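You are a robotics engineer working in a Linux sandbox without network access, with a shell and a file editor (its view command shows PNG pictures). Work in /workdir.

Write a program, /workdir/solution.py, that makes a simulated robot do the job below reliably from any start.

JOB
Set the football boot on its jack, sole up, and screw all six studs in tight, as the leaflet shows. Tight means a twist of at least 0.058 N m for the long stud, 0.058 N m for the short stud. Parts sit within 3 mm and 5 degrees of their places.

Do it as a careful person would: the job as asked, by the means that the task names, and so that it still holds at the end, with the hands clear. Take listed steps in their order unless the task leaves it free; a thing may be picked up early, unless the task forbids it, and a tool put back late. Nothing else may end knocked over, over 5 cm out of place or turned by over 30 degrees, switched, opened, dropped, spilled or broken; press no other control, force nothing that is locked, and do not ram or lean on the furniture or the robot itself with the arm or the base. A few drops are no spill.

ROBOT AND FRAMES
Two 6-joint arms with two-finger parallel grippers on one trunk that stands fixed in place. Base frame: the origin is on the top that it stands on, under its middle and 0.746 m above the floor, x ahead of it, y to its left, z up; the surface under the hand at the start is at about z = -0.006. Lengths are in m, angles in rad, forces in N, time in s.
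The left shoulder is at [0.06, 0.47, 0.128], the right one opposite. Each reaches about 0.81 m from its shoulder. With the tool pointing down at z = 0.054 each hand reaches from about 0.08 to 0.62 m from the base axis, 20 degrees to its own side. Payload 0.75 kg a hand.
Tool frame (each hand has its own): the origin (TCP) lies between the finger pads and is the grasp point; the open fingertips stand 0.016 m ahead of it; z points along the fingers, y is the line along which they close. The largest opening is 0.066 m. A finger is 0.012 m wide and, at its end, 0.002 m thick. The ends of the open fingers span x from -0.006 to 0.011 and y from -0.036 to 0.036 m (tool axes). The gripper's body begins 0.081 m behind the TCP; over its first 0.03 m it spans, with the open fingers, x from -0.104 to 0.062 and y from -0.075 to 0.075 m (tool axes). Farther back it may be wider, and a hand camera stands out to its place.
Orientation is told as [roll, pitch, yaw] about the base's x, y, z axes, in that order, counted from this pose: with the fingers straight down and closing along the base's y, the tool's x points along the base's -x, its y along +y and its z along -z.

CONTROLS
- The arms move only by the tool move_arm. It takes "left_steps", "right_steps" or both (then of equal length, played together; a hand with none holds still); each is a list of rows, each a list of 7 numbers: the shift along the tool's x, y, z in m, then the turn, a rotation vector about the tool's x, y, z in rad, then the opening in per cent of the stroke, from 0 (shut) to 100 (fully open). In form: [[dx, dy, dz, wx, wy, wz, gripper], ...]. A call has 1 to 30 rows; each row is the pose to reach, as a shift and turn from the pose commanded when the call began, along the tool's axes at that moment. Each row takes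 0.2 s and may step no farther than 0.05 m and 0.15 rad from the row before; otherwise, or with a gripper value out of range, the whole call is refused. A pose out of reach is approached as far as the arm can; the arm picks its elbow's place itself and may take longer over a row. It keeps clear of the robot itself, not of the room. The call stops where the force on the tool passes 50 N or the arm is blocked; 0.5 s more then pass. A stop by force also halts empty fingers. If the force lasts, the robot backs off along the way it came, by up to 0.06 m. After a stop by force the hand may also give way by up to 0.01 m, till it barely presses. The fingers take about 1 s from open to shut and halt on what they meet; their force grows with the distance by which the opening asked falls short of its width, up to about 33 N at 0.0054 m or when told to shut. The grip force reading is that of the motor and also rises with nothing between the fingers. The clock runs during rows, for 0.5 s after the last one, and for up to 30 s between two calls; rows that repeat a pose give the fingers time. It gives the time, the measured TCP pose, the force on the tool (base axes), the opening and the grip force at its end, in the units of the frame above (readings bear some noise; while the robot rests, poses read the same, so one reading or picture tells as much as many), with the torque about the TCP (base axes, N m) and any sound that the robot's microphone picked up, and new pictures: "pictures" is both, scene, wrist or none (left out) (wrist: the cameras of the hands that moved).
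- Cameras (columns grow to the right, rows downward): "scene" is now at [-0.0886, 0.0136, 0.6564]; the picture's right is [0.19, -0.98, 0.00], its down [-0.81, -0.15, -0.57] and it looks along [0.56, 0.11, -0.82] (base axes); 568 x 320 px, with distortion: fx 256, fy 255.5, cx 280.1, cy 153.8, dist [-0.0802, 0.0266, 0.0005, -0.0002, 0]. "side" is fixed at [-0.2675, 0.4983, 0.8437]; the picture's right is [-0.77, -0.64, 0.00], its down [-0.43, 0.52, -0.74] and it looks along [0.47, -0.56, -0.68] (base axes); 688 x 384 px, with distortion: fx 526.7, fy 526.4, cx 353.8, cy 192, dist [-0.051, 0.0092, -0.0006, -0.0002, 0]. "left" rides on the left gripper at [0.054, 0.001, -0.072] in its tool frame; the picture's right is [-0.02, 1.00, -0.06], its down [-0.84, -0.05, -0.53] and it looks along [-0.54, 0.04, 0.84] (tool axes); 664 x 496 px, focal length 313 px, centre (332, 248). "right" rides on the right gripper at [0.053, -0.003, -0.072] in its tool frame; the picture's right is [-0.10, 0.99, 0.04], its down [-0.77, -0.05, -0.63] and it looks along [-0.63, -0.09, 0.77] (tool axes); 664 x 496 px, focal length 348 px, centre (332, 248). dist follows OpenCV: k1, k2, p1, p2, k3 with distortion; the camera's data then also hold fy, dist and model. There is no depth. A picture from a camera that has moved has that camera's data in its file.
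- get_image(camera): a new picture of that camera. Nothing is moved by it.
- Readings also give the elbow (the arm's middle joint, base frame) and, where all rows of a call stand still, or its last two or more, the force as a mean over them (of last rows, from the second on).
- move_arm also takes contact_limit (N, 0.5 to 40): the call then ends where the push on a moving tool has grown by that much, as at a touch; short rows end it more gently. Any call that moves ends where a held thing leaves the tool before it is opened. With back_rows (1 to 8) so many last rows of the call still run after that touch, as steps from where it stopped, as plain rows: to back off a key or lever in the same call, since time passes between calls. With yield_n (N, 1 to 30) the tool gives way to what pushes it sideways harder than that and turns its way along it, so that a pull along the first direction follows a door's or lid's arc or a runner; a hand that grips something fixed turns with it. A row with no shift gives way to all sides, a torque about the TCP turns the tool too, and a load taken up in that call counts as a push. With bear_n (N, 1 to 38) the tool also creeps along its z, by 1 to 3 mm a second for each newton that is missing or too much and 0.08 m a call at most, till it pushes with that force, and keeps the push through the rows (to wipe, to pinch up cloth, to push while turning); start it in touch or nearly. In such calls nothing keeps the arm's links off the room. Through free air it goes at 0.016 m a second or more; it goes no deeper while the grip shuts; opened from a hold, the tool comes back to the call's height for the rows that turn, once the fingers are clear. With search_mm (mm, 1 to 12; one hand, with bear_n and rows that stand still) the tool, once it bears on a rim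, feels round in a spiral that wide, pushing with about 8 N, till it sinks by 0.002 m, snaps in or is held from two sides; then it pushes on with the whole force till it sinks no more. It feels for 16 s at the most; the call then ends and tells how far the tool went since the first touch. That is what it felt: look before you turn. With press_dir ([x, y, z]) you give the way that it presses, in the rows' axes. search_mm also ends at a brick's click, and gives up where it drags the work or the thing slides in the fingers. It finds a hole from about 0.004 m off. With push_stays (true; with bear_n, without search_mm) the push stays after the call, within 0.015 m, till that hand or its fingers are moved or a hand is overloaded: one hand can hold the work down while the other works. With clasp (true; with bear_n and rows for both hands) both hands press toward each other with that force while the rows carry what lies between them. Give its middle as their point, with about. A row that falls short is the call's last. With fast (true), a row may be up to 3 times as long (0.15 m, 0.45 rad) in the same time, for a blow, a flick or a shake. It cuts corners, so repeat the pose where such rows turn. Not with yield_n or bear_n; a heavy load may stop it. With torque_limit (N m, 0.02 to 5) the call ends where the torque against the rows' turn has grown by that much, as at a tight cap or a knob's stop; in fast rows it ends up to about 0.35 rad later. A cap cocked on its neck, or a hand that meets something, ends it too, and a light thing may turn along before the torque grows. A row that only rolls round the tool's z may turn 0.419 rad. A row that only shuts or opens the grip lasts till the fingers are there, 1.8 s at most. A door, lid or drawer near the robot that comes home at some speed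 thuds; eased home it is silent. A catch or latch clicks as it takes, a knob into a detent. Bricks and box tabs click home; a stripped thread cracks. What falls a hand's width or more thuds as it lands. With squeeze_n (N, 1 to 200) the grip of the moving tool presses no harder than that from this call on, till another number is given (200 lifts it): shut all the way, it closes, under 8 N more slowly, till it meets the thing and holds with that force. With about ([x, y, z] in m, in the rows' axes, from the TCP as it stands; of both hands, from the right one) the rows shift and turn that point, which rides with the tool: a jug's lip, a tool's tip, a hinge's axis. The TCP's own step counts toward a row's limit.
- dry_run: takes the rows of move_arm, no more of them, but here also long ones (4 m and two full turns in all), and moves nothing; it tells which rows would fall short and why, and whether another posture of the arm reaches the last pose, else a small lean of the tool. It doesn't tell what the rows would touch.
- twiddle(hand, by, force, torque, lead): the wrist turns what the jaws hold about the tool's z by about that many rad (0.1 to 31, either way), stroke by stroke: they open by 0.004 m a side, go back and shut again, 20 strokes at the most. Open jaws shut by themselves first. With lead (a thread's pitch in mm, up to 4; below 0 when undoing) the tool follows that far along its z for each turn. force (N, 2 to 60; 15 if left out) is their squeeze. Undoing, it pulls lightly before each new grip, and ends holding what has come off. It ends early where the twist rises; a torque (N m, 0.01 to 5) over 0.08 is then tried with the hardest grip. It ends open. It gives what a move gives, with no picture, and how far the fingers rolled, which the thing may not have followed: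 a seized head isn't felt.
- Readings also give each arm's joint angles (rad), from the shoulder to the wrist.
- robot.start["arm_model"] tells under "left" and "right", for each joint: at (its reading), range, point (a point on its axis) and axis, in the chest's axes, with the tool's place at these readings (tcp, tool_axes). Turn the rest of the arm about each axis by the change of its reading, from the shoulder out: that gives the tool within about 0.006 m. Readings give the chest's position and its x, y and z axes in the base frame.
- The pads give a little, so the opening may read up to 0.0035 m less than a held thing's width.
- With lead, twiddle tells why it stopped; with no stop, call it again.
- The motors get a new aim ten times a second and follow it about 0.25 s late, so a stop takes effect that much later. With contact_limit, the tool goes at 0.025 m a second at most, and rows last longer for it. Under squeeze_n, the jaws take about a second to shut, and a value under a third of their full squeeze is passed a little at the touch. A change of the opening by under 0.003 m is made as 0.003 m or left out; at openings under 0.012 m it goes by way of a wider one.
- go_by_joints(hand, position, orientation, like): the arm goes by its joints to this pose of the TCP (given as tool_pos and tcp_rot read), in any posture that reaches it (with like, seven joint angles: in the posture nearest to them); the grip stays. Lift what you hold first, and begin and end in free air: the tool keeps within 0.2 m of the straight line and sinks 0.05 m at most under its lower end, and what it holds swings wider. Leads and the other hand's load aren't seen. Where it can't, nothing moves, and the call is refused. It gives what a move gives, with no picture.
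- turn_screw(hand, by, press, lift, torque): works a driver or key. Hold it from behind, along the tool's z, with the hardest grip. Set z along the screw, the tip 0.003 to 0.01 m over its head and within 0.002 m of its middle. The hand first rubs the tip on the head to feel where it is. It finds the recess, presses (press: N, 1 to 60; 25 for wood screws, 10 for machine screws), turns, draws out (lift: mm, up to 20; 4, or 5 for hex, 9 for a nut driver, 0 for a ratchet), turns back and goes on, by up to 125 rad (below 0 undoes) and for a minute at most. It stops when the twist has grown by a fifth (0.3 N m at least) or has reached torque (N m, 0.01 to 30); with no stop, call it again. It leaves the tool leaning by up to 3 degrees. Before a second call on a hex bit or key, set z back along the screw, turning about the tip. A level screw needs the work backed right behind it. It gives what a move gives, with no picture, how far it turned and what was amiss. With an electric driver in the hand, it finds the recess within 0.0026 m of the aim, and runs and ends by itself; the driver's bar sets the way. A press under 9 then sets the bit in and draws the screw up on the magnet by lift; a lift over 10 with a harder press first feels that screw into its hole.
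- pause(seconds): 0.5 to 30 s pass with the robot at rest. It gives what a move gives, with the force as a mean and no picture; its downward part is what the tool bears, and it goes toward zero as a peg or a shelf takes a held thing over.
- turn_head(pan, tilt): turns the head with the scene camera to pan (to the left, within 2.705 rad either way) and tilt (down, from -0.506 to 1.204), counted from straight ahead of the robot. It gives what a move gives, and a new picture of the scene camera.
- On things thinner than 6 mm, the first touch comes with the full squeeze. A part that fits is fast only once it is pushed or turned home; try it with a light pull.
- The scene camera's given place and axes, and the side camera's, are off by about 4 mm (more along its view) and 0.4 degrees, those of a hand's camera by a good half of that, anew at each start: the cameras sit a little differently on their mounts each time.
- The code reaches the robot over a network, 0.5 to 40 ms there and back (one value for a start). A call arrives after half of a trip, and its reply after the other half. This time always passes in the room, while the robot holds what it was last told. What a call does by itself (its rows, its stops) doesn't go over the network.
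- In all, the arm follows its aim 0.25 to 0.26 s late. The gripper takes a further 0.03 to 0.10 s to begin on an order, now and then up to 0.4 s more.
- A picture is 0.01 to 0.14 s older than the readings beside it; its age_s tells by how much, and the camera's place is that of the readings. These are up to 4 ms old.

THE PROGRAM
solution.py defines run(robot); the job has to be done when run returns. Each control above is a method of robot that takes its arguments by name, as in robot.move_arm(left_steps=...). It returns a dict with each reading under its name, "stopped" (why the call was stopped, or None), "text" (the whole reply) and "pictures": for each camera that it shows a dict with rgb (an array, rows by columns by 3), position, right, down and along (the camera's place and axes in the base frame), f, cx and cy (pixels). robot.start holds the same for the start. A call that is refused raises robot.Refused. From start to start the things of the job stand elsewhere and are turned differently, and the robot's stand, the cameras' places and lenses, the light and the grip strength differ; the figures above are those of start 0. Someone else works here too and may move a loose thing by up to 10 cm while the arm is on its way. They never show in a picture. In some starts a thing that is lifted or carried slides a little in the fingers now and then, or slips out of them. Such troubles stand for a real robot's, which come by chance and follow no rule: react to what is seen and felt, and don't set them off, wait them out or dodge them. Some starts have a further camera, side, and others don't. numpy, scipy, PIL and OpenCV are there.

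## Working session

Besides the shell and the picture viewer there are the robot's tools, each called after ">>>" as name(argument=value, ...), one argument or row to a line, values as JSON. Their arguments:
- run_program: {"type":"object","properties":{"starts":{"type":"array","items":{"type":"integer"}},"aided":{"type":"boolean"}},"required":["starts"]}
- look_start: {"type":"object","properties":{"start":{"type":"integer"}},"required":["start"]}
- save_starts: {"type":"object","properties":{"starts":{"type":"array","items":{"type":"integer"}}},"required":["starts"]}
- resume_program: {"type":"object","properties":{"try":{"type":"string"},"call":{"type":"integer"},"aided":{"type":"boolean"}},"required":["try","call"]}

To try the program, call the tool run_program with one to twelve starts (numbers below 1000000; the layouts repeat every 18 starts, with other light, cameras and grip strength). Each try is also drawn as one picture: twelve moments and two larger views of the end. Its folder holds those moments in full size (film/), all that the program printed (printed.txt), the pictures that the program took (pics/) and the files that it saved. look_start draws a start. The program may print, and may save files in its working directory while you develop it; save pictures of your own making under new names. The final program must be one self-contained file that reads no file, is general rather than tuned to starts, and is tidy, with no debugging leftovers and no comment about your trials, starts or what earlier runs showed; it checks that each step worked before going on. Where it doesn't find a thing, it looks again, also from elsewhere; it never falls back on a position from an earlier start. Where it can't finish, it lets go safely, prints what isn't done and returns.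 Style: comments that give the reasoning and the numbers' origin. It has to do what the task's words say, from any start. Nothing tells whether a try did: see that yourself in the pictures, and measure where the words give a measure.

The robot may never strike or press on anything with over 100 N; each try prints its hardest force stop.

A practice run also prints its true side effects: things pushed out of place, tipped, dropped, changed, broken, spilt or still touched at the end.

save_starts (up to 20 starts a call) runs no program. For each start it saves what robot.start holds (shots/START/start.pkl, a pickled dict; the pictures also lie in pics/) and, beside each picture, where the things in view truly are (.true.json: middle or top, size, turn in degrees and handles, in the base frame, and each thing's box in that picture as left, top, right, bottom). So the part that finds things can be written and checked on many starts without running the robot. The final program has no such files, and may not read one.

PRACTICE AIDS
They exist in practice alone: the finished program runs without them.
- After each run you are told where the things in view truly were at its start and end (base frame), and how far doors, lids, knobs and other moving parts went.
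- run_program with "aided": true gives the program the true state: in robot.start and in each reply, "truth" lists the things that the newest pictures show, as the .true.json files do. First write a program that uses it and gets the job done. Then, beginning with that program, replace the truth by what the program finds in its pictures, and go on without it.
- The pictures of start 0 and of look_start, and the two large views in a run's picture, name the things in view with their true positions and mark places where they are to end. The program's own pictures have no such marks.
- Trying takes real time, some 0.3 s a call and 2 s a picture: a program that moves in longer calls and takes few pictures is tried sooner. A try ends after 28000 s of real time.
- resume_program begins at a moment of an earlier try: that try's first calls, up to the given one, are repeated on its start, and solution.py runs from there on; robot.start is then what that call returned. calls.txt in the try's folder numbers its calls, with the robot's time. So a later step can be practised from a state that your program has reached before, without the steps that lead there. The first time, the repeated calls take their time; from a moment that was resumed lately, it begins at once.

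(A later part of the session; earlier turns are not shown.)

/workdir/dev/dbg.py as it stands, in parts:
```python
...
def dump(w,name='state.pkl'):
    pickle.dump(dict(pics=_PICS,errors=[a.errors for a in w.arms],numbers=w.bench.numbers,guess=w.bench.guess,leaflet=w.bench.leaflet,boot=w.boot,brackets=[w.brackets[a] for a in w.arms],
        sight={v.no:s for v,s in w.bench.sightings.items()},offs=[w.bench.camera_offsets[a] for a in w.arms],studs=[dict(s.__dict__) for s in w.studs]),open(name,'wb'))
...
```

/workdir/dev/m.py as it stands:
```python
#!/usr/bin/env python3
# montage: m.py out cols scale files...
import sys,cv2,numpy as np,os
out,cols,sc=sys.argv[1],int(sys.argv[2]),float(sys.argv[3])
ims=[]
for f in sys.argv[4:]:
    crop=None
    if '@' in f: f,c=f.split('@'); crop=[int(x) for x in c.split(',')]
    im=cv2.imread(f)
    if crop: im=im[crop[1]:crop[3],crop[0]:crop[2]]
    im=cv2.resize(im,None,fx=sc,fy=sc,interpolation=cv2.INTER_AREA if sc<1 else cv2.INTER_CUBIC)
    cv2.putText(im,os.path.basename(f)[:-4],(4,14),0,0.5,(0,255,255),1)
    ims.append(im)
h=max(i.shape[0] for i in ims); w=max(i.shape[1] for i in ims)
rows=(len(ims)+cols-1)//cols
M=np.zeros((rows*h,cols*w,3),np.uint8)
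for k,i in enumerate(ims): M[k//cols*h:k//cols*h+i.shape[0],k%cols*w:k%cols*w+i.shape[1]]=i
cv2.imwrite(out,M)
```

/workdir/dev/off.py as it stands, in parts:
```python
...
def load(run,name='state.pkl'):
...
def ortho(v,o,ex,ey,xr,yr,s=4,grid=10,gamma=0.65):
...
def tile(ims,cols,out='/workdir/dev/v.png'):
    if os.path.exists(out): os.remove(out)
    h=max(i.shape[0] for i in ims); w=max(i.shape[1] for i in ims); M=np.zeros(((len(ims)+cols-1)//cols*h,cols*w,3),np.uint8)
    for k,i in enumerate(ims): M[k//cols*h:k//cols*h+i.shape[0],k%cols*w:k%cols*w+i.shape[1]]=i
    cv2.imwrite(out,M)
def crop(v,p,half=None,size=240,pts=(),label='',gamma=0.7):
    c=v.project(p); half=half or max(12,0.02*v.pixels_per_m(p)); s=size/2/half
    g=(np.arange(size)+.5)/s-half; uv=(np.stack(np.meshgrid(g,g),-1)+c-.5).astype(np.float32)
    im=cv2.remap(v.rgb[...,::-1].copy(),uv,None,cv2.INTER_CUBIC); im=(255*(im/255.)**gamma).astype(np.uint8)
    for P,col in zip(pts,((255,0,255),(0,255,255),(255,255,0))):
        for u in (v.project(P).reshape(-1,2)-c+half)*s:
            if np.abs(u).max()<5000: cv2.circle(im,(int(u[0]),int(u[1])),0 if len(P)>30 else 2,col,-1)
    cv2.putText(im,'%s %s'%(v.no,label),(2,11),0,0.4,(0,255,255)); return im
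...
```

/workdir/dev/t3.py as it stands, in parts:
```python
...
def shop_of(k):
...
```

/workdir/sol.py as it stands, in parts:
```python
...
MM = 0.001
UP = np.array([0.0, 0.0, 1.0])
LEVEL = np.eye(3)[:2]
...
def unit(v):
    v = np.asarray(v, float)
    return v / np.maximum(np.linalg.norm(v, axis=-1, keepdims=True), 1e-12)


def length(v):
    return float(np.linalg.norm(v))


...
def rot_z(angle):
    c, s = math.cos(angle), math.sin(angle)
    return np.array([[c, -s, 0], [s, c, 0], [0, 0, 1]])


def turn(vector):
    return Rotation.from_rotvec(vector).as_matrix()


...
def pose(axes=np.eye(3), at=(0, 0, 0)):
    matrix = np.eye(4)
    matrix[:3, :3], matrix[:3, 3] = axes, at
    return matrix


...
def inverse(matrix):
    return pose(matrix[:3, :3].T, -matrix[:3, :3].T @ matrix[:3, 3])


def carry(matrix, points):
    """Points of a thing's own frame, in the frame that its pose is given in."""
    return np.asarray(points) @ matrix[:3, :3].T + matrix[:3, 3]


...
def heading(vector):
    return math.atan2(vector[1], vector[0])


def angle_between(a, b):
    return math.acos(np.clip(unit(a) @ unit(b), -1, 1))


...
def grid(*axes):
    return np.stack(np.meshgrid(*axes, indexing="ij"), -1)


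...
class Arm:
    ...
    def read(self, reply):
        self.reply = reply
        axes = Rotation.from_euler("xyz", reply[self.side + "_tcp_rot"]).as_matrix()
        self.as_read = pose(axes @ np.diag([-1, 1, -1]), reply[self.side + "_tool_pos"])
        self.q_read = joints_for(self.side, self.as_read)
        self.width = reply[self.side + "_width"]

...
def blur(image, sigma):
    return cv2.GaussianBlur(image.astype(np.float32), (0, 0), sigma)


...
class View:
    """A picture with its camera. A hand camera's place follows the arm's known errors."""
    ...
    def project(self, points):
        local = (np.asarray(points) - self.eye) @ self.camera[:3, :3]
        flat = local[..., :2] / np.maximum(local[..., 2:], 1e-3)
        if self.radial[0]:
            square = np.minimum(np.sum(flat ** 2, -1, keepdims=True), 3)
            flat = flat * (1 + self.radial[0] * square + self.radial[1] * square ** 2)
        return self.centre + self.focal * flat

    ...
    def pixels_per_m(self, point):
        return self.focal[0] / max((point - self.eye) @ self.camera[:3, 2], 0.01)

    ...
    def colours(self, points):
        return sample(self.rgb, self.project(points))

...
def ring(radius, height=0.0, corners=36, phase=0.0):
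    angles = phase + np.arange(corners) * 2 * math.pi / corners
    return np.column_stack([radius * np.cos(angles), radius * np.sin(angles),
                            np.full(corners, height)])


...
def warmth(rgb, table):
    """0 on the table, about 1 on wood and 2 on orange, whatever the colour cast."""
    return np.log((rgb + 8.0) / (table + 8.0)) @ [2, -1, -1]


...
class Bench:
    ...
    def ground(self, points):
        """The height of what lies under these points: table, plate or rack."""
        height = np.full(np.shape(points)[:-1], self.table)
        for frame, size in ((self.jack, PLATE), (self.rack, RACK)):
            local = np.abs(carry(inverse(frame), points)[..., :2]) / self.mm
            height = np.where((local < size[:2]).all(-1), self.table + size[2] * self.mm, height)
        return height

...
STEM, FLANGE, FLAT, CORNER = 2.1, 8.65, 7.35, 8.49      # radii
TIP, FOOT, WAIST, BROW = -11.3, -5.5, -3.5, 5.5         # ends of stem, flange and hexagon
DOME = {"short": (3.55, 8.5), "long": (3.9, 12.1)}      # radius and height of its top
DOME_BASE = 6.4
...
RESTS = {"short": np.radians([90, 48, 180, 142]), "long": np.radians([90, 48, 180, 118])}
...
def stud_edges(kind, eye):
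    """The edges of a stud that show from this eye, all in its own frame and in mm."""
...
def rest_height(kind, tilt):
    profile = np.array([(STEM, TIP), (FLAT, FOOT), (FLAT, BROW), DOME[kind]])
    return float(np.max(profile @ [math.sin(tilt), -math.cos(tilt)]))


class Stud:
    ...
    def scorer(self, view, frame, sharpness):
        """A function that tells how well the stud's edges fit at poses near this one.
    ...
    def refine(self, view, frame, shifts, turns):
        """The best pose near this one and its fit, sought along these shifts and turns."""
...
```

View /workdir/dev/v.png

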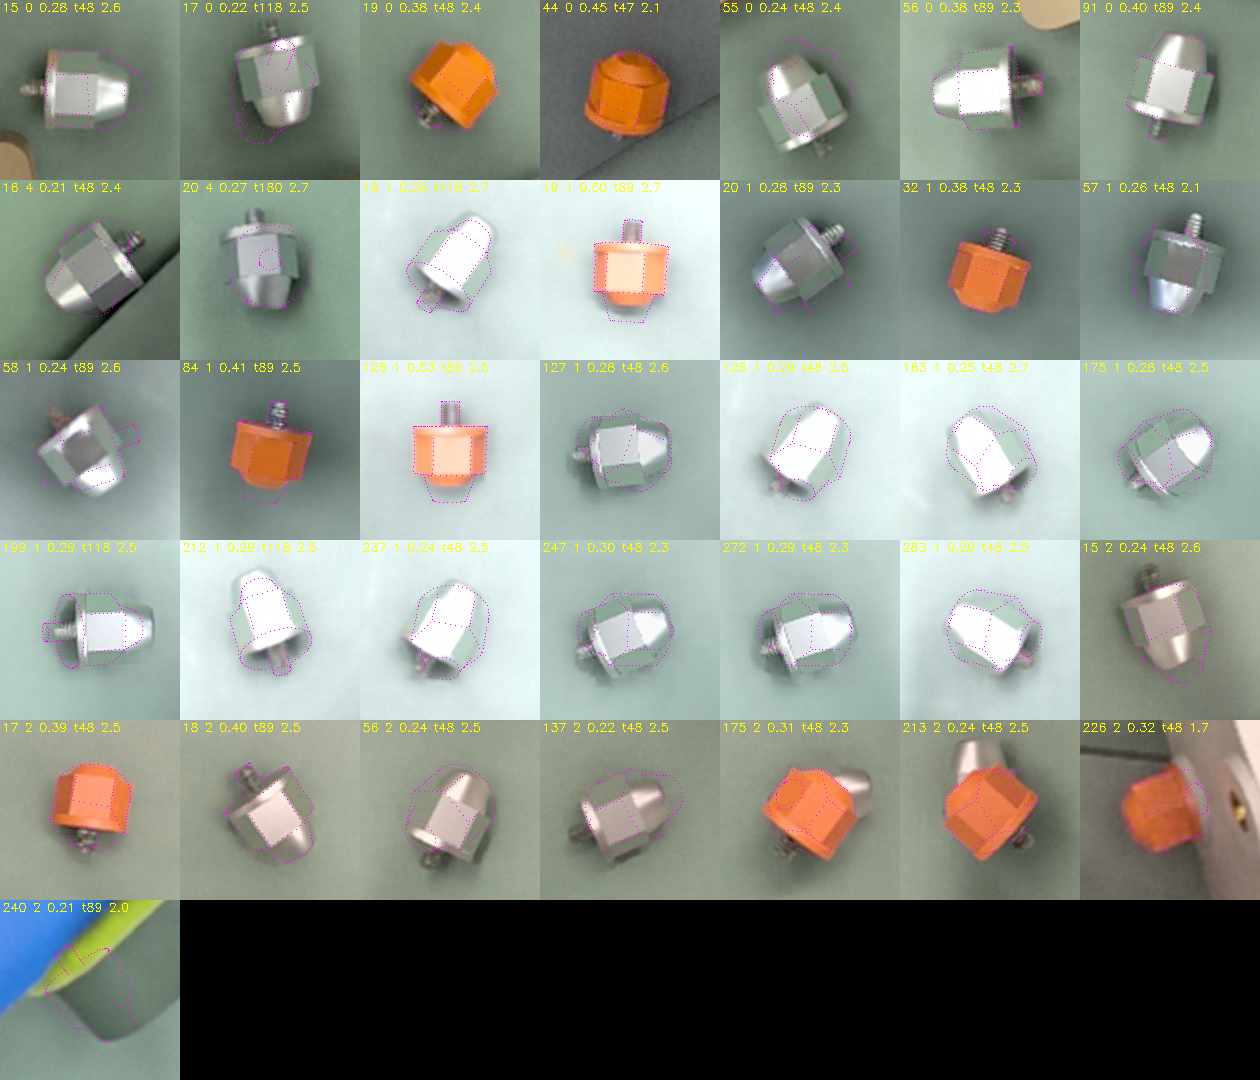

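```bash
cd /workdir/dev; cat > ds.py <<'E'
# dataset of close stud views -> ds.pkl
from off import *
import glob
def build(runs):
    D=[]
    for run in runs:
        w,V,S=load(run); b=w.bench; b.sightings={}
        for v in V:
            for n in v.note:
                if n[0]=='inspect':
                    p=n[5]['frame'][:3,3]; t=min(v.truth,key=lambda t:length(t['centre']-p))
                    if length(t['centre']-p)>.025 or 'stud' not in t['name']: t=None
                    elif run=='020_start2' and v.no>170: continue
                    D.append((run,v,b,p,t))
    return D
def true_frame(t,b,p):
    kind=t['name'].split()[0]; tilt=RESTS[kind][np.argmin(abs(RESTS[kind]-math.radians(t['tilt'])))]
    return pose(rot_z(math.radians(t['yaw']+90))@turn([tilt,0,0]),[*p[:2],b.ground(p)+rest_height(kind,tilt)*b.mm])
E
cat > t8.py <<'E'
from ds import *
D=build(['020_start0','020_start4','020_start1','020_start2'])
for run,v,b,p,t in D:
    if not t: continue
    s=Stud(t['name'].split()[0],true_frame(t,b,p),b.mm)
    steps=np.arange(-8,8.1,.5)*MM; poses=np.tile(s.frame,(len(steps)**2,1,1)); poses[:,:2,3]+=grid(steps,steps).reshape(-1,2)
    f0=poses[s.scorer(v,s.frame,.4*MM)(poses).argmax()]
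    f,fit=s.refine(v,f0,.6*MM*LEVEL,.05*UP[None])
    disc=np.vstack([ring(r*MM,0,12) for r in (2,4,6)])@v.camera[:3,:3].T+f[:3,3]; far=np.vstack([ring(r*MM,0,24) for r in (18,26)])@v.camera[:3,:3].T+f[:3,3]
    c=v.colours(disc).astype(float); wm=warmth(c,np.median(v.colours(far),0)); w0=warmth(c,np.array([100,100,100]))
    print(run[-1],v.no,s.kind,'%.2f'%fit,np.array([s.scorer(v,f,x*MM)(f[None])[0] for x in (.5,.7,1)]),np.percentile(wm,[25,50,75]),np.percentile(w0,[25,50,75]))
E
python3 t8.py
```

```text
0 15 long 0.41 [0.38 0.35 0.3 ] [0.11 0.12 0.13] [0.01 0.02 0.03]
0 16 short 0.51 [0.52 0.5  0.44] [3.94 4.09 4.2 ] [3.8  3.95 4.06]
0 17 long 0.39 [0.36 0.33 0.28] [0.2  0.21 0.22] [0.03 0.04 0.05]
0 18 short 0.51 [0.51 0.51 0.45] [3.88 4.06 4.15] [3.76 3.93 4.02]
0 19 short 0.48 [0.45 0.42 0.38] [3.2  3.33 3.48] [3.05 3.18 3.33]
0 20 short 0.47 [0.45 0.43 0.4 ] [4.3  4.35 4.44] [4.14 4.19 4.28]
0 44 short 0.48 [0.48 0.47 0.45] [3.48 3.92 4.15] [3.41 3.85 4.08]
0 55 long 0.39 [0.36 0.33 0.3 ] [0.18 0.2  0.21] [0.01 0.02 0.04]
0 56 long 0.36 [0.32 0.3  0.27] [0.05 0.05 0.06] [0. 0. 0.]
0 91 long 0.38 [0.33 0.33 0.24] [0.18 0.2  0.21] [0.   0.02 0.02]
0 93 short 0.50 [0.47 0.45 0.42] [3.46 3.57 3.77] [3.3 3.4 3.6]
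0 95 short 0.46 [0.45 0.44 0.42] [2.33 2.41 2.61] [2.21 2.29 2.49]
0 190 short 0.19 [0.2 0.2 0.2] [2.94 3.08 3.51] [2.78 2.92 3.35]
4 15 short 0.49 [0.45 0.42 0.37] [2.23 2.46 2.66] [2.05 2.28 2.49]
4 16 long 0.11 [0.13 0.13 0.13] [0.2  0.22 0.25] [-0.01  0.01  0.04]
4 17 short 0.49 [0.47 0.45 0.44] [2.7  2.82 2.85] [2.56 2.68 2.71]
4 18 short 0.51 [0.51 0.5  0.47] [2.27 2.37 2.44] [1.98 2.08 2.15]
4 19 short 0.48 [0.47 0.44 0.38] [2.06 2.12 2.22] [1.78 1.83 1.94]
4 20 long 0.32 [0.28 0.23 0.16] [0.19 0.2  0.21] [-0.11 -0.1  -0.09]
1 16 short 0.52 [0.51 0.49 0.44] [1.49 1.54 1.91] [1.26 1.31 1.68]
1 17 short 0.57 [0.56 0.53 0.47] [1.6  1.66 2.06] [1.34 1.39 1.79]
1 18 long 0.23 [0.2  0.18 0.14] [0.17 0.19 0.19] [-0.02  0.    0.  ]
1 19 short 0.53 [0.53 0.51 0.47] [0.63 0.66 1.26] [0.45 0.47 1.07]
1 20 long 0.40 [0.38 0.35 0.31] [0.16 0.24 0.26] [-0.13 -0.05 -0.02]
1 32 short 0.44 [0.43 0.41 0.39] [2.7  2.82 2.88] [2.4  2.52 2.57]
1 57 long 0.36 [0.35 0.33 0.3 ] [0.16 0.21 0.28] [-0.11 -0.06  0.01]
1 58 long 0.40 [0.35 0.31 0.27] [0.14 0.18 0.2 ] [-0.06 -0.03 -0.  ]
1 84 short 0.47 [0.48 0.46 0.43] [2.69 3.19 3.36] [2.39 2.9  3.07]
1 86 short 0.54 [0.51 0.49 0.45] [1.99 2.06 2.15] [1.74 1.82 1.91]
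1 88 short 0.44 [0.47 0.49 0.5 ] [2.47 2.71 2.81] [2.2  2.43 2.53]
1 126 short 0.55 [0.55 0.53 0.51] [0.75 0.78 1.07] [0.56 0.59 0.88]
1 127 long 0.39 [0.31 0.24 0.16] [0.16 0.17 0.18] [-0.1  -0.09 -0.09]
1 128 long 0.18 [0.17 0.16 0.13] [0.19 0.2  0.2 ] [-0.01  0.    0.  ]
1 163 long 0.23 [0.21 0.18 0.13] [0.18 0.19 0.19] [-0.01  0.    0.  ]
1 175 long 0.21 [0.23 0.23 0.22] [-0.03  0.18  0.18] [-0.3  -0.1  -0.09]
1 199 long 0.29 [0.24 0.21 0.17] [0.16 0.17 0.18] [-0.11 -0.1  -0.09]
1 212 long 0.29 [0.26 0.23 0.2 ] [0.17 0.19 0.19] [-0.02  0.    0.  ]
1 237 long 0.25 [0.2  0.18 0.14] [0.17 0.18 0.18] [-0.01  0.    0.  ]
1 247 long 0.32 [0.28 0.23 0.18] [0.16 0.17 0.18] [-0.12 -0.1  -0.09]
1 272 long 0.28 [0.25 0.2  0.16] [0.15 0.16 0.17] [-0.11 -0.1  -0.09]
1 283 long 0.22 [0.19 0.16 0.13] [0.2 0.2 0.2] [-0.  0.  0.]
2 15 long 0.37 [0.36 0.34 0.29] [0.27 0.32 0.32] [0.27 0.32 0.33]
2 16 short 0.50 [0.48 0.45 0.4 ] [2.12 2.16 2.22] [2.37 2.41 2.47]
2 17 short 0.51 [0.51 0.49 0.44] [1.63 1.66 1.73] [1.68 1.71 1.78]
2 18 long 0.38 [0.34 0.3  0.21] [0.21 0.25 0.26] [0.26 0.3  0.31]
2 19 short 0.45 [0.47 0.46 0.44] [2.45 2.55 2.63] [2.49 2.59 2.67]
2 20 short 0.52 [0.5  0.48 0.43] [1.83 1.9  2.07] [1.88 1.94 2.11]
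2 56 long 0.34 [0.29 0.25 0.19] [0.26 0.29 0.31] [0.27 0.31 0.32]
2 84 short 0.50 [0.51 0.5  0.47] [1.99 2.03 2.26] [1.7  1.74 1.97]
2 137 long 0.33 [0.26 0.22 0.16] [0.27 0.31 0.32] [0.27 0.3  0.31]
2 138 short 0.19 [0.19 0.19 0.19] [2.39 2.54 2.58] [2.4  2.55 2.58]
```

```bash
cd /workdir/dev; cat > t9.py <<'E'
from ds import *
D=build(['020_start0','020_start4','020_start1','020_start2'])
ims=[]
for run,v,b,p,t in D:
    if not t or (run[-1],v.no) not in (('0',15),('0',91),('4',20),('1',20),('1',199),('1',212),('1',128),('2',18)): continue
    s=Stud(t['name'].split()[0],true_frame(t,b,p),b.mm)
    steps=np.arange(-8,8.1,.5)*MM; poses=np.tile(s.frame,(len(steps)**2,1,1)); poses[:,:2,3]+=grid(steps,steps).reshape(-1,2)
    f0=poses[s.scorer(v,s.frame,.4*MM)(poses).argmax()]
    f,fit=s.refine(v,f0,.6*MM*LEVEL,.05*UP[None])
    P=carry(f,stud_edges(s.kind,carry(inverse(f),v.eye)/b.mm)[0]*b.mm)
    ims.append(crop(v,f[:3,3],.016*v.pixels_per_m(p),300,[P],'%.2f s%.3f'%(fit,b.mm*1e3),gamma=1.2))
tile(ims,4)
E
python3 t9.py; python3 - <<'E'
import json,glob
for k in range(18):
    T={}
    for f in glob.glob('/workdir/shots/%d/pics/*.true.json'%k):
        for t in json.load(open(f))['things']: T[t['name']]=t['size']
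    print(k,T.get('football boot'),T.get('long stud'),T.get('short stud'))
E
```

```text
0 [0.182, 0.074, 0.08] [0.015, 0.017, 0.023] [0.015, 0.017, 0.02]
1 [0.172, 0.07, 0.076] [0.014, 0.016, 0.022] [0.014, 0.016, 0.018]
2 [0.176, 0.072, 0.078] [0.014, 0.016, 0.023] [0.014, 0.016, 0.019]
3 [0.175, 0.072, 0.077] [0.014, 0.016, 0.023] [0.014, 0.016, 0.019]
4 [0.185, 0.076, 0.082] [0.015, 0.017, 0.024] [0.015, 0.017, 0.02]
5 [0.185, 0.076, 0.082] [0.015, 0.017, 0.024] [0.015, 0.017, 0.02]
6 [0.172, 0.07, 0.076] [0.014, 0.016, 0.022] [0.014, 0.016, 0.018]
7 [0.172, 0.07, 0.076] [0.014, 0.016, 0.022] [0.014, 0.016, 0.018]
8 [0.174, 0.071, 0.077] [0.014, 0.016, 0.022] [0.014, 0.016, 0.019]
9 [0.179, 0.073, 0.079] [0.014, 0.017, 0.023] [0.014, 0.017, 0.019]
10 [0.181, 0.074, 0.08] [0.015, 0.017, 0.023] [0.015, 0.017, 0.019]
11 [0.175, 0.072, 0.077] [0.014, 0.016, 0.023] [0.014, 0.016, 0.019]
12 [0.178, 0.073, 0.078] [0.014, 0.017, 0.023] [0.014, 0.017, 0.019]
13 [0.178, 0.073, 0.078] [0.014, 0.017, 0.023] [0.014, 0.017, 0.019]
14 [0.182, 0.074, 0.08] [0.015, 0.017, 0.023] [0.015, 0.017, 0.02]
15 [0.18, 0.074, 0.079] [0.015, 0.017, 0.023] [0.015, 0.017, 0.019]
16 [0.175, 0.072, 0.077] [0.014, 0.016, 0.023] [0.014, 0.016, 0.019]
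17 [0.181, 0.074, 0.08] [0.015, 0.017, 0.023] [0.015, 0.017, 0.019]
```

View /workdir/dev/v.png

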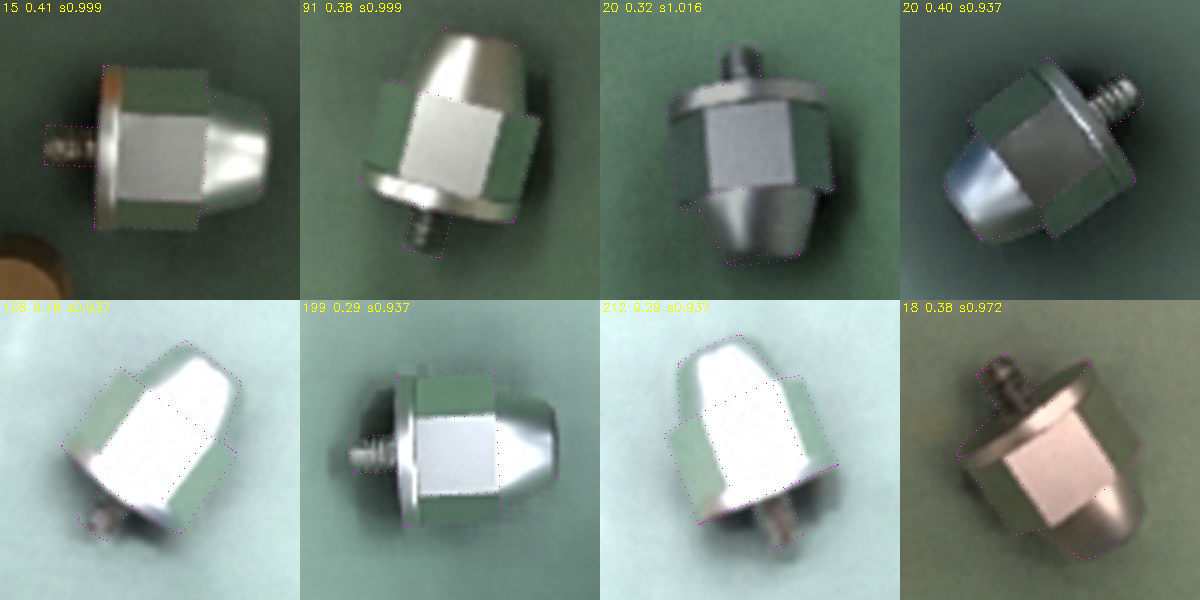

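```bash
cd /workdir/dev; sed -i 's/\/\.1857/\/.182/' t3.py; cat > t10.py <<'E'
from ds import *
import time
D=[d for d in build(['020_start0','020_start4','020_start1','020_start2']) if (d[0][-1],d[1].no) not in (('0',190),('2',138))]
R=64
def emap(rgb,sigma,floor,hp,chroma,nearr):
    x=16*np.sqrt(rgb.astype(np.float32)); m=x.mean(2,keepdims=True); x=m+chroma*(x-m)
    smooth=blur(x,sigma)
    dx,dy=(cv2.Scharr(smooth,-1,*way)/32 for way in ((1,0),(0,1)))
    xx,yy,xy=(dx*dx).sum(2),(dy*dy).sum(2),(dx*dy).sum(2)
    size=np.sqrt(xx+yy)+1e-6
    near=cv2.dilate(size,np.ones((2*nearr+1,)*2,np.uint8))
    weight=1/(size*(near+floor/sigma))
    E=np.dstack([(xx-yy)*weight,2*xy*weight])
    return E-blur(E,hp*sigma) if hp else E
T=[]
for run,v,b,p,t in D:
    kind=t['name'].split()[0] if t else 'long'; c=np.round(v.project(p)).astype(int)
    win=cv2.getRectSubPix(v.rgb,(2*R+1,2*R+1),(float(c[0]),float(c[1]))); L=[]
    for tilt in RESTS[kind]:
        for way in np.radians(np.arange(0,60 if tilt>3 else 360,6)):
            f=pose(rot_z(way)@turn([tilt,0,0]),p); P,W=stud_edges(kind,carry(inverse(f),v.eye)/b.mm)
            u=v.project(carry(f,P*b.mm)); d=unit(v.project(carry(f,(P+.2*W)*b.mm))-u); u=u-v.project(p)+40
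            tm=np.zeros((81,81,2),np.float32); val=np.column_stack([d[:,1]**2-d[:,0]**2,-2*d[:,0]*d[:,1]])
            i=np.clip(np.round(u).astype(int),0,80); np.add.at(tm,(i[:,1],i[:,0]),val)
            ok=t and angle_between(f[:3,2],true_frame(t,b,p)[:3,2])
            L.append((i,val,len(P),ok,tilt))
    T.append((run[-1],v.no,kind,bool(t),win,L))
pickle.dump(T,open('/tmp/T.pkl','wb'))
E
python3 t10.py; cat > t11.py <<'E'
from off import *
import re
exec(re.search(r'def emap.*?(?=T=\[\])',open('t10.py').read(),re.S).group(0))
T=pickle.load(open('/tmp/T.pkl','rb'))
def ev(par,pw=.5,show=False):
    out=[];none=[]
    for r,no,kind,t,win,L in T:
        E=emap(win,*par); Wv=np.lib.stride_tricks.sliding_window_view(E,(49,49),(0,1))[...,6:43,6:43]
        sc=np.array([np.tensordot(val.astype(np.float32),Wv[i[:,1],i[:,0]],2).max()/(150**(1-pw)*n**pw) for i,val,n,ok,tilt in L])
        if not t: none.append(sc.max()); continue
        a=np.array([l[3] for l in L]); out.append((kind=='long',sc[a<.15].max(),sc[a>.4].max()))
        if show and out[-1][1]<1.15*out[-1][2]: print('   ',r,no,kind,np.round(out[-1],3))
    o=np.array(out); r=o[:,1]/o[:,2]; lo=o[:,0]>0
    print(par,pw,'long ratio',np.sort(r[lo])[:4],'%.2f'%np.median(r[lo]),'fit',np.sort(o[lo,1])[:3],'short',np.sort(r[~lo])[:3],'none',np.sort(none)[-3:],flush=True)
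if __name__=='__main__':
  for par in ((1,3.5,0,1,2),(1,3.5,2,1,2),(.8,3.5,2.5,1,2),(.8,1.5,2.5,1,2),(.8,1.5,2.5,2,2),(.8,1.5,2.5,1,1),(.8,1.5,4,1,2)): ev(par)
E
python3 t11.py
```

```text
(1, 3.5, 0, 1, 2) 0.5 long ratio [0.58 0.68 0.75 0.79] 1.03 fit [0.17 0.21 0.22] short [0.67 0.78 1.12] none [0.26 0.27 0.29]
(1, 3.5, 2, 1, 2) 0.5 long ratio [0.68 0.7  0.96 0.96] 1.16 fit [0.07 0.09 0.09] short [0.54 0.59 1.22] none [0.13 0.13 0.14]
(0.8, 3.5, 2.5, 1, 2) 0.5 long ratio [0.66 0.78 0.96 0.98] 1.18 fit [0.07 0.09 0.1 ] short [0.54 0.57 1.23] none [0.14 0.14 0.15]
(0.8, 1.5, 2.5, 1, 2) 0.5 long ratio [0.63 0.77 0.96 0.97] 1.17 fit [0.08 0.1  0.11] short [0.56 0.57 1.22] none [0.15 0.15 0.16]
(0.8, 1.5, 2.5, 2, 2) 0.5 long ratio [0.63 0.87 0.99 1.05] 1.21 fit [0.09 0.1  0.11] short [0.5  0.63 1.14] none [0.15 0.15 0.16]
(0.8, 1.5, 2.5, 1, 1) 0.5 long ratio [0.54 0.76 0.88 0.95] 1.20 fit [0.09 0.1  0.11] short [0.53 0.63 1.21] none [0.15 0.15 0.16]
(0.8, 1.5, 4, 1, 2) 0.5 long ratio [0.7  0.8  0.92 0.96] 1.17 fit [0.11 0.14 0.15] short [0.58 0.6  1.24] none [0.19 0.19 0.2 ]
```

```bash
cd /workdir/dev; python3 - <<'E'
from t11 import *
for r,no,kind,t,win,L in T:
    if not t: continue
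    E=emap(win,.8,1.5,2.5,2,2); Wv=np.lib.stride_tricks.sliding_window_view(E,(49,49),(0,1))[...,6:43,6:43]
    sc=np.array([np.tensordot(val.astype(np.float32),Wv[i[:,1],i[:,0]],2).max()/(150*n)**.5 for i,val,n,ok,tilt in L])
    a=np.array([l[3] for l in L]); tl=np.array([l[4] for l in L]); k=sc.argmax()
    if sc[a<.15].max()<1.15*sc[a>.4].max(): print(r,no,kind,'true %.3f'%sc[a<.15].max(),[(int(math.degrees(x)),'%.3f'%sc[tl==x].max(),int(math.degrees(a[tl==x][sc[tl==x].argmax()]))) for x in RESTS[kind]], 'flat wrong %.3f'%sc[(a>.4)&(tl==tl[0])].max())
E
```

```text
0 44 short true 0.170 [(90, '0.170', 4), (48, '0.116', 75), (180, '0.094', 90), (142, '0.149', 116)] flat wrong 0.123
4 16 long true 0.102 [(90, '0.224', 14), (48, '0.111', 45), (180, '0.127', 90), (118, '0.115', 102)] flat wrong 0.162
4 20 long true 0.124 [(90, '0.124', 3), (48, '0.112', 42), (180, '0.113', 90), (118, '0.113', 151)] flat wrong 0.119
1 18 long true 0.114 [(90, '0.114', 3), (48, '0.105', 42), (180, '0.109', 90), (118, '0.081', 28)] flat wrong 0.092
1 57 long true 0.197 [(90, '0.197', 0), (48, '0.127', 137), (180, '0.136', 90), (118, '0.109', 28)] flat wrong 0.174
1 88 short true 0.155 [(90, '0.121', 42), (48, '0.246', 95), (180, '0.108', 132), (142, '0.153', 94)] flat wrong 0.121
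1 126 short true 0.086 [(90, '0.249', 14), (48, '0.148', 135), (180, '0.097', 90), (142, '0.143', 52)] flat wrong 0.171
1 127 long true 0.201 [(90, '0.201', 0), (48, '0.131', 42), (180, '0.104', 90), (118, '0.108', 90)] flat wrong 0.179
1 128 long true 0.089 [(90, '0.091', 177), (48, '0.093', 42), (180, '0.083', 90), (118, '0.102', 31)] flat wrong 0.091
1 163 long true 0.113 [(90, '0.113', 3), (48, '0.091', 42), (180, '0.073', 90), (118, '0.082', 28)] flat wrong 0.098
1 175 long true 0.120 [(90, '0.120', 4), (48, '0.110', 132), (180, '0.085', 90), (118, '0.102', 28)] flat wrong 0.105
1 199 long true 0.149 [(90, '0.149', 0), (48, '0.110', 137), (180, '0.104', 90), (118, '0.111', 96)] flat wrong 0.131
1 212 long true 0.139 [(90, '0.139', 3), (48, '0.111', 42), (180, '0.109', 90), (118, '0.100', 29)] flat wrong 0.124
1 247 long true 0.158 [(90, '0.158', 0), (48, '0.160', 42), (180, '0.125', 90), (118, '0.107', 151)] flat wrong 0.139
1 283 long true 0.127 [(90, '0.127', 3), (48, '0.109', 137), (180, '0.092', 90), (118, '0.089', 28)] flat wrong 0.112
```

```bash
cd /workdir/dev; cat > t12.py <<'E'
from ds import *
D=[d for d in build(['020_start0','020_start4','020_start1','020_start2']) if (d[0][-1],d[1].no) not in (('0',190),('2',138),('1',88))]
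R=64
@functools.cache
def faces(kind):
    tr,top=DOME[kind]; F=[]
    for part,((r0,z0),(r1,z1),n) in enumerate((((STEM,TIP),(STEM,FOOT),6),((FLANGE,FOOT),(FLANGE,WAIST),18),((CORNER,WAIST),(CORNER,BROW),6),((DOME_BASE,BROW),(tr,top),18))):
        a,b=ring(r0,z0,n),ring(r1,z1,n)
        for k in range(n):
            q=np.array([a[k-1],a[k],b[k],b[k-1]]); F.append((part,k,q,unit(np.cross(q[1]-q[0],q[2]-q[1])),(z0,z1)))
        F+=[(part,-1,a,-UP,(z0,z1)),(part,-2,b,UP,(z0,z1))]
    return F
def labels(kind,v,f,mm):
    eye=carry(inverse(f),v.eye)/mm; im=np.zeros((81,81),np.uint8); c=v.project(f[:3,3]); d=-unit(eye)
    for part,k,q,n,zr in sorted(faces(kind),key=lambda F:-abs(np.clip(eye[2],*F[4])-eye[2])):
        if n@d>=0: continue
        up=(f[:3,:3]@(d-2*(d@n)*n))[2]>0
        lab=(1 if part==0 else 8+k if part==2 and k>=0 else 2 if k<0 else 3+part)*2+int(up or part==0)
        cv2.fillConvexPoly(im,(8*(v.project(carry(f,q*mm))-c+40)).astype(np.int32),lab,shift=3)
    return im
T=[]
for run,v,b,p,t in D:
    if t and (run[-1],v.no)==('4',16): t=dict(t,yaw=t['yaw']+14)
    if t and (run[-1],v.no)==('1',126): t=dict(t,yaw=-58)
    kind=t['name'].split()[0] if t else 'long'; c=np.round(v.project(p)).astype(int)
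    g=lambda im: cv2.getRectSubPix(im,(2*R+1,2*R+1),(float(c[0]),float(c[1]))); L=[]
    bg=cv2.medianBlur(v.rgb,1+2*int(.022*v.pixels_per_m(p)))
    for tilt in RESTS[kind]:
        for way in np.radians(np.arange(0,60 if tilt>3 else 360,10)):
            f=pose(rot_z(way)@turn([tilt,0,0]),p); P,W=stud_edges(kind,carry(inverse(f),v.eye)/b.mm)
            u=v.project(carry(f,P*b.mm)); d=unit(v.project(carry(f,(P+.2*W)*b.mm))-u); u=u-v.project(p)+40
            val=np.column_stack([d[:,1]**2-d[:,0]**2,-2*d[:,0]*d[:,1]]); i=np.clip(np.round(u).astype(int),0,80)
            L.append((i,val,len(P),t and angle_between(f[:3,2],true_frame(t,b,p)[:3,2]),tilt,labels(kind,v,f,b.mm)))
    T.append((run[-1],v.no,kind,bool(t),g(v.rgb),g(bg),g(v.free),v.pixels_per_m(p)/1e3,L))
pickle.dump(T,open('/tmp/T2.pkl','wb'))
E
python3 t12.py; cat > t13.py <<'E'
from off import *
import re
exec(re.search(r'def emap.*?(?=T=\[\])',open('t10.py').read(),re.S).group(0))
T=pickle.load(open('/tmp/T2.pkl','rb'))
def feat(win,bg,kc,kl):
    d=blur(np.log((win+8.)/(bg+8.)),.8); l=d.mean(2); c=np.linalg.norm(d-l[...,None],axis=2)
    return np.tanh(kc*c+kl*l).clip(0,1).astype(np.float32)
if __name__=='__main__':
    tile([np.hstack([t[4][...,::-1],np.dstack([feat(t[4],t[5],12,1.5)*255]*3).astype(np.uint8)])[14:-14] for t in T if t[2]=='long'][:60],5)
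E
python3 t13.py
```

```text
(no output)
```

View /workdir/dev/v.png

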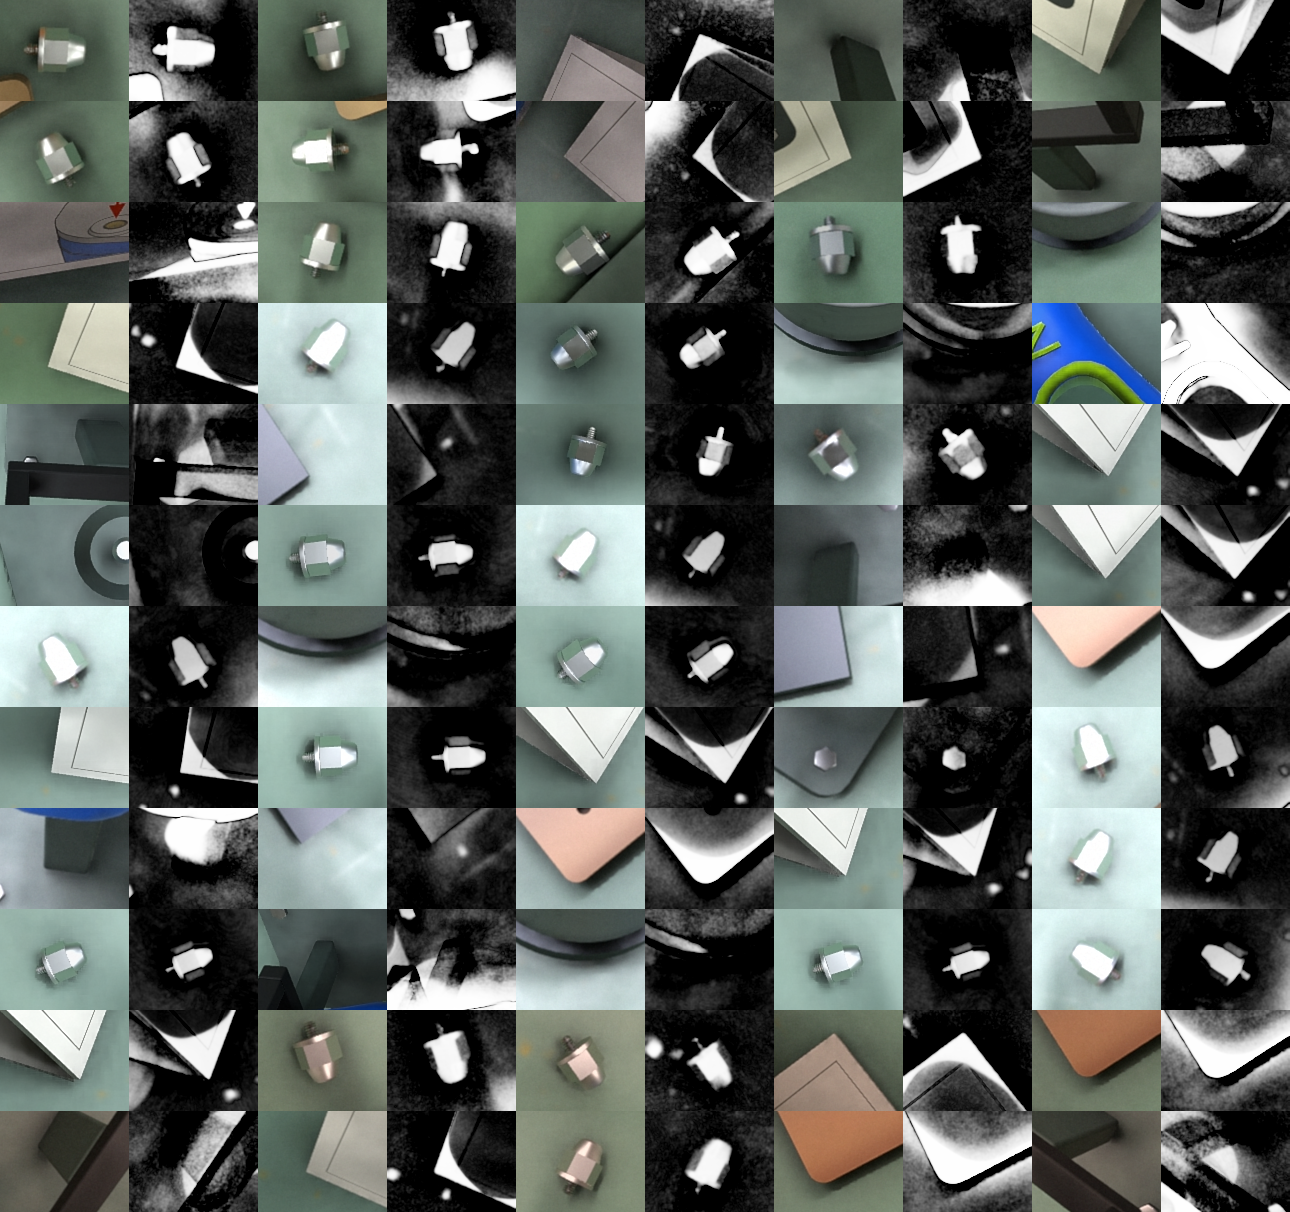

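```bash
cd /workdir/dev; cat > t14.py <<'E'
from t13 import *
def ev(kc,kl,side,we,show=False,epar=(.8,1.5,2.5,2,2),hp=0):
    out=[];none=[]
    for r,no,kind,t,win,bg,free,s,L in T:
        F=feat(win,bg,kc,kl)*free; h=min(40,int(14*s)); sc=[]
        if hp: F=F-blur(F,hp*s)
        E=emap(win,*epar)*free[...,None]; Wv=np.lib.stride_tricks.sliding_window_view(E,(49,49),(0,1))[...,6:43,6:43]
        for i,val,n,ok,tilt,lab in L:
            M=(lab>0)*1. if kind=='short' else np.where(lab%2,1,side*(lab>0))
            M=blur(M,1)
            if hp: M=M-blur(M,hp*s)
            M=M[40-h:41+h,40-h:41+h]
            c=cv2.matchTemplate(F[46-h:83+h,46-h:83+h],M,cv2.TM_CCOEFF_NORMED)
            if we: c=c+we*np.tensordot(val.astype(np.float32),Wv[i[:,1],i[:,0]],2)/(150*n)**.5
            sc.append(c.max())
        sc=np.array(sc)
        if not t: none.append(sc.max()); continue
        a=np.array([l[3] for l in L]); out.append((kind=='long',sc[a<.15].max(),sc[a>.4].max()))
        if show and out[-1][1]<show+out[-1][2]: k=np.where(a>.4,sc,0).argmax(); print('   ',r,no,kind,np.round(out[-1],3),np.degrees([a[k],L[k][4]]))
    o=np.array(out); r=o[:,1]-o[:,2]; lo=o[:,0]>0
    print((kc,kl,side,we,hp),'long diff',np.sort(r[lo])[:4],'%.2f'%np.median(r[lo]),'fit',np.sort(o[lo,1])[:3],'short',np.sort(r[~lo])[:3],np.sort(o[~lo,1])[:2],'none',np.sort(none)[-3:],flush=True)
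if __name__=='__main__':
  ev(12,1.5,.3,0); ev(12,1.5,.3,0,hp=3); ev(12,1.5,.3,0,hp=1.5); ev(12,.7,.3,0,hp=1.5); ev(8,1,.3,0,hp=1.5);ev(12,1.5,.3,1,hp=1.5); ev(12,1.5,.3,2,.1,hp=1.5); ev(12,1.5,.3,1,hp=1.5,epar=(1,3.5,0,1,2))
E
python3 t14.py
```

```text
(12, 1.5, 0.3, 0, 0) long diff [-0.04 -0.03 -0.03 -0.03] -0.01 fit [0.79 0.82 0.83] short [-0.06 -0.04 -0.03] [0.63 0.69] none [0.76 0.78 0.81]
(12, 1.5, 0.3, 0, 3) long diff [-0.08 -0.06 -0.05 -0.04] 0.05 fit [0.58 0.59 0.62] short [-0.15 -0.13 -0.08] [0.52 0.58] none [0.54 0.55 0.62]
(12, 1.5, 0.3, 0, 1.5) long diff [-0.05 -0.02 -0.01 -0.  ] 0.14 fit [0.38 0.41 0.44] short [-0.23 -0.2  -0.16] [0.34 0.39] none [0.42 0.43 0.47]
(12, 0.7, 0.3, 0, 1.5) long diff [0.02 0.05 0.11 0.11] 0.20 fit [0.4  0.41 0.49] short [-0.23 -0.18 -0.18] [0.31 0.39] none [0.41 0.42 0.46]
(8, 1, 0.3, 0, 1.5) long diff [-0.06 -0.04 -0.02 -0.02] 0.13 fit [0.35 0.4  0.43] short [-0.2  -0.2  -0.16] [0.37 0.45] none [0.41 0.42 0.47]
(12, 1.5, 0.3, 1, 1.5) long diff [-0.01  0.    0.04  0.04] 0.18 fit [0.49 0.53 0.53] short [-0.07 -0.06 -0.05] [0.48 0.52] none [0.45 0.5  0.51]
    0 16 short [0.   0.63 0.63] [92.97 48.  ]
    0 18 short [0.   0.68 0.61] [87.03 48.  ]
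    0 44 short [0.   0.7  0.63] [78.18 48.  ]
    1 16 short [0.   0.83 0.74] [42.35 48.  ]
    1 18 long [1.   0.66 0.57] [ 28.02 118.  ]
    1 128 long [1.   0.6  0.59] [137.99  48.  ]
    1 175 long [1.   0.64 0.61] [132.34  48.  ]
    1 199 long [1.   0.63 0.56] [137.76  48.  ]
    1 247 long [1.   0.61 0.6 ] [137.76  48.  ]
    1 272 long [1.   0.65 0.58] [137.76  48.  ]
    2 15 long [1.   0.7  0.65] [42.15 48.  ]
(12, 1.5, 0.3, 2, 1.5) long diff [0.01 0.01 0.03 0.05] 0.23 fit [0.6  0.61 0.63] short [-0.01  0.07  0.07] [0.63 0.68] none [0.53 0.56 0.6 ]
(12, 1.5, 0.3, 1, 1.5) long diff [-0.07 -0.06 -0.03 -0.02] 0.17 fit [0.6  0.61 0.61] short [-0.03 -0.02 -0.  ] [0.77 0.79] none [0.56 0.57 0.6 ]
```

```bash
cd /workdir; ls runs/020_start4/film; python3 dev/m.py dev/v.png 2 0.8 $(ls runs/020_start4/film/* | tail -2)
```

```text
00_0s.png
01_7s.png
02_23s.png
03_35s.png
04_51s.png
05_66s.png
06_94s.png
07_107s.png
08_122s.png
09_136s.png
10_156s.png
11_179s.png
```

View /workdir/dev/v.png

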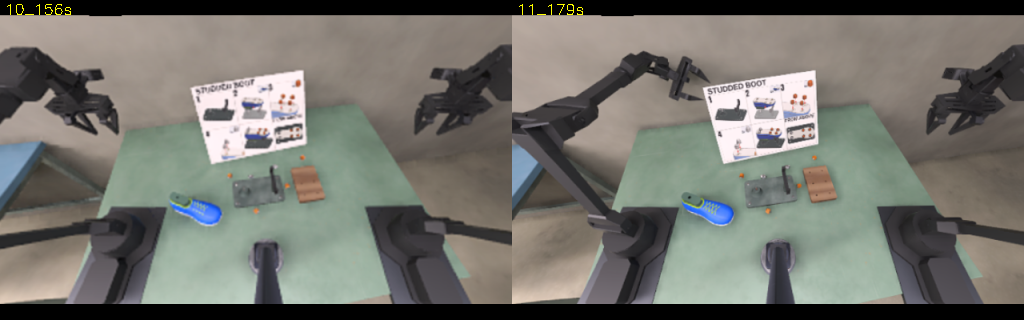

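```bash
cd /workdir/dev; cat > t15.py <<'E'
from t3 import *
ims=[]
for k in range(18):
    w=shop_of(k); b=w.bench; v=View(w.robot.start['pictures']['scene'])
    if b.leaflet is None: print(k,'no leaflet'); continue
    P=carry(inverse(b.leaflet),[s.place for s in w.studs]); print(k,'leaf',b.leaflet[:2,3],'%.0f %.0f'%(math.degrees(heading(b.leaflet[:3,0])),math.degrees(b.numbers[3])+90),'studs',P.min(0)[:2],P.max(0)[:2],'jack',carry(inverse(b.leaflet),b.jack[:3,3])[:2])
    ims.append(ortho(v,b.leaflet[:3,3],-b.leaflet[:3,1],b.leaflet[:3,0],(-1000,1000),(-700,600),.13,100,1))
tile(ims,5)
E
python3 t15.py
```

```text
0 leaf [ 0.4  -0.06] 13 14 studs [-0.2  -0.22] [-0.08  0.1 ] jack [-0.13  0.07]
1 leaf [0.51 0.04] -1 1 studs [-0.29 -0.26] [-0.03  0.07] jack [-0.18  0.  ]
2 leaf [ 0.4  -0.07] -17 -14 studs [-0.28 -0.25] [-0.07  0.03] jack [-0.16  0.03]
3 leaf [ 0.47 -0.15] -10 -15 studs [-0.32 -0.15] [-0.11  0.09] jack [-0.2   0.03]
4 leaf [0.41 0.01] 15 7 studs [-0.24 -0.16] [-0.07  0.15] jack [-0.18  0.05]
5 leaf [0.44 0.07] 10 8 studs [-0.32 -0.17] [-0.06  0.1 ] jack [-0.22  0.05]
6 leaf [ 0.49 -0.01] -2 -5 studs [-0.33 -0.07] [-0.07  0.15] jack [-0.21  0.04]
7 leaf [0.52 0.15] 10 7 studs [-0.32 -0.32] [-0.08 -0.01] jack [-0.22 -0.06]
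8 leaf [ 0.44 -0.17] -7 -7 studs [-0.24 -0.17] [-0.08  0.22] jack [-0.17  0.12]
9 leaf [0.44 0.01] 29 12 studs [-0.3  -0.19] [-0.13  0.13] jack [-0.16  0.05]
10 leaf [0.49 0.02] 0 1 studs [-0.28 -0.25] [-0.09  0.07] jack [-0.21  0.01]
11 leaf [ 0.43 -0.07] -12 -8 studs [-0.29 -0.2 ] [-0.04  0.04] jack [-0.19  0.02]
12 leaf [0.45 0.05] 19 9 studs [-0.31 -0.19] [-0.1   0.02] jack [-0.19 -0.  ]
13 leaf [ 0.44 -0.1 ] -10 -16 studs [-0.3  -0.15] [-0.05  0.14] jack [-0.2   0.04]
14 leaf [ 0.44 -0.05] -5 -6 studs [-0.27 -0.13] [-0.05  0.15] jack [-0.2   0.03]
15 leaf [0.44 0.04] 6 8 studs [-0.27 -0.31] [-0.04  0.06] jack [-0.19  0.  ]
16 leaf [0.51 0.09] 3 4 studs [-0.35 -0.31] [-0.09  0.04] jack [-0.22 -0.  ]
17 leaf [0.42 0.01] 1 -7 studs [-0.34 -0.27] [-0.05  0.02] jack [-0.19  0.01]
```

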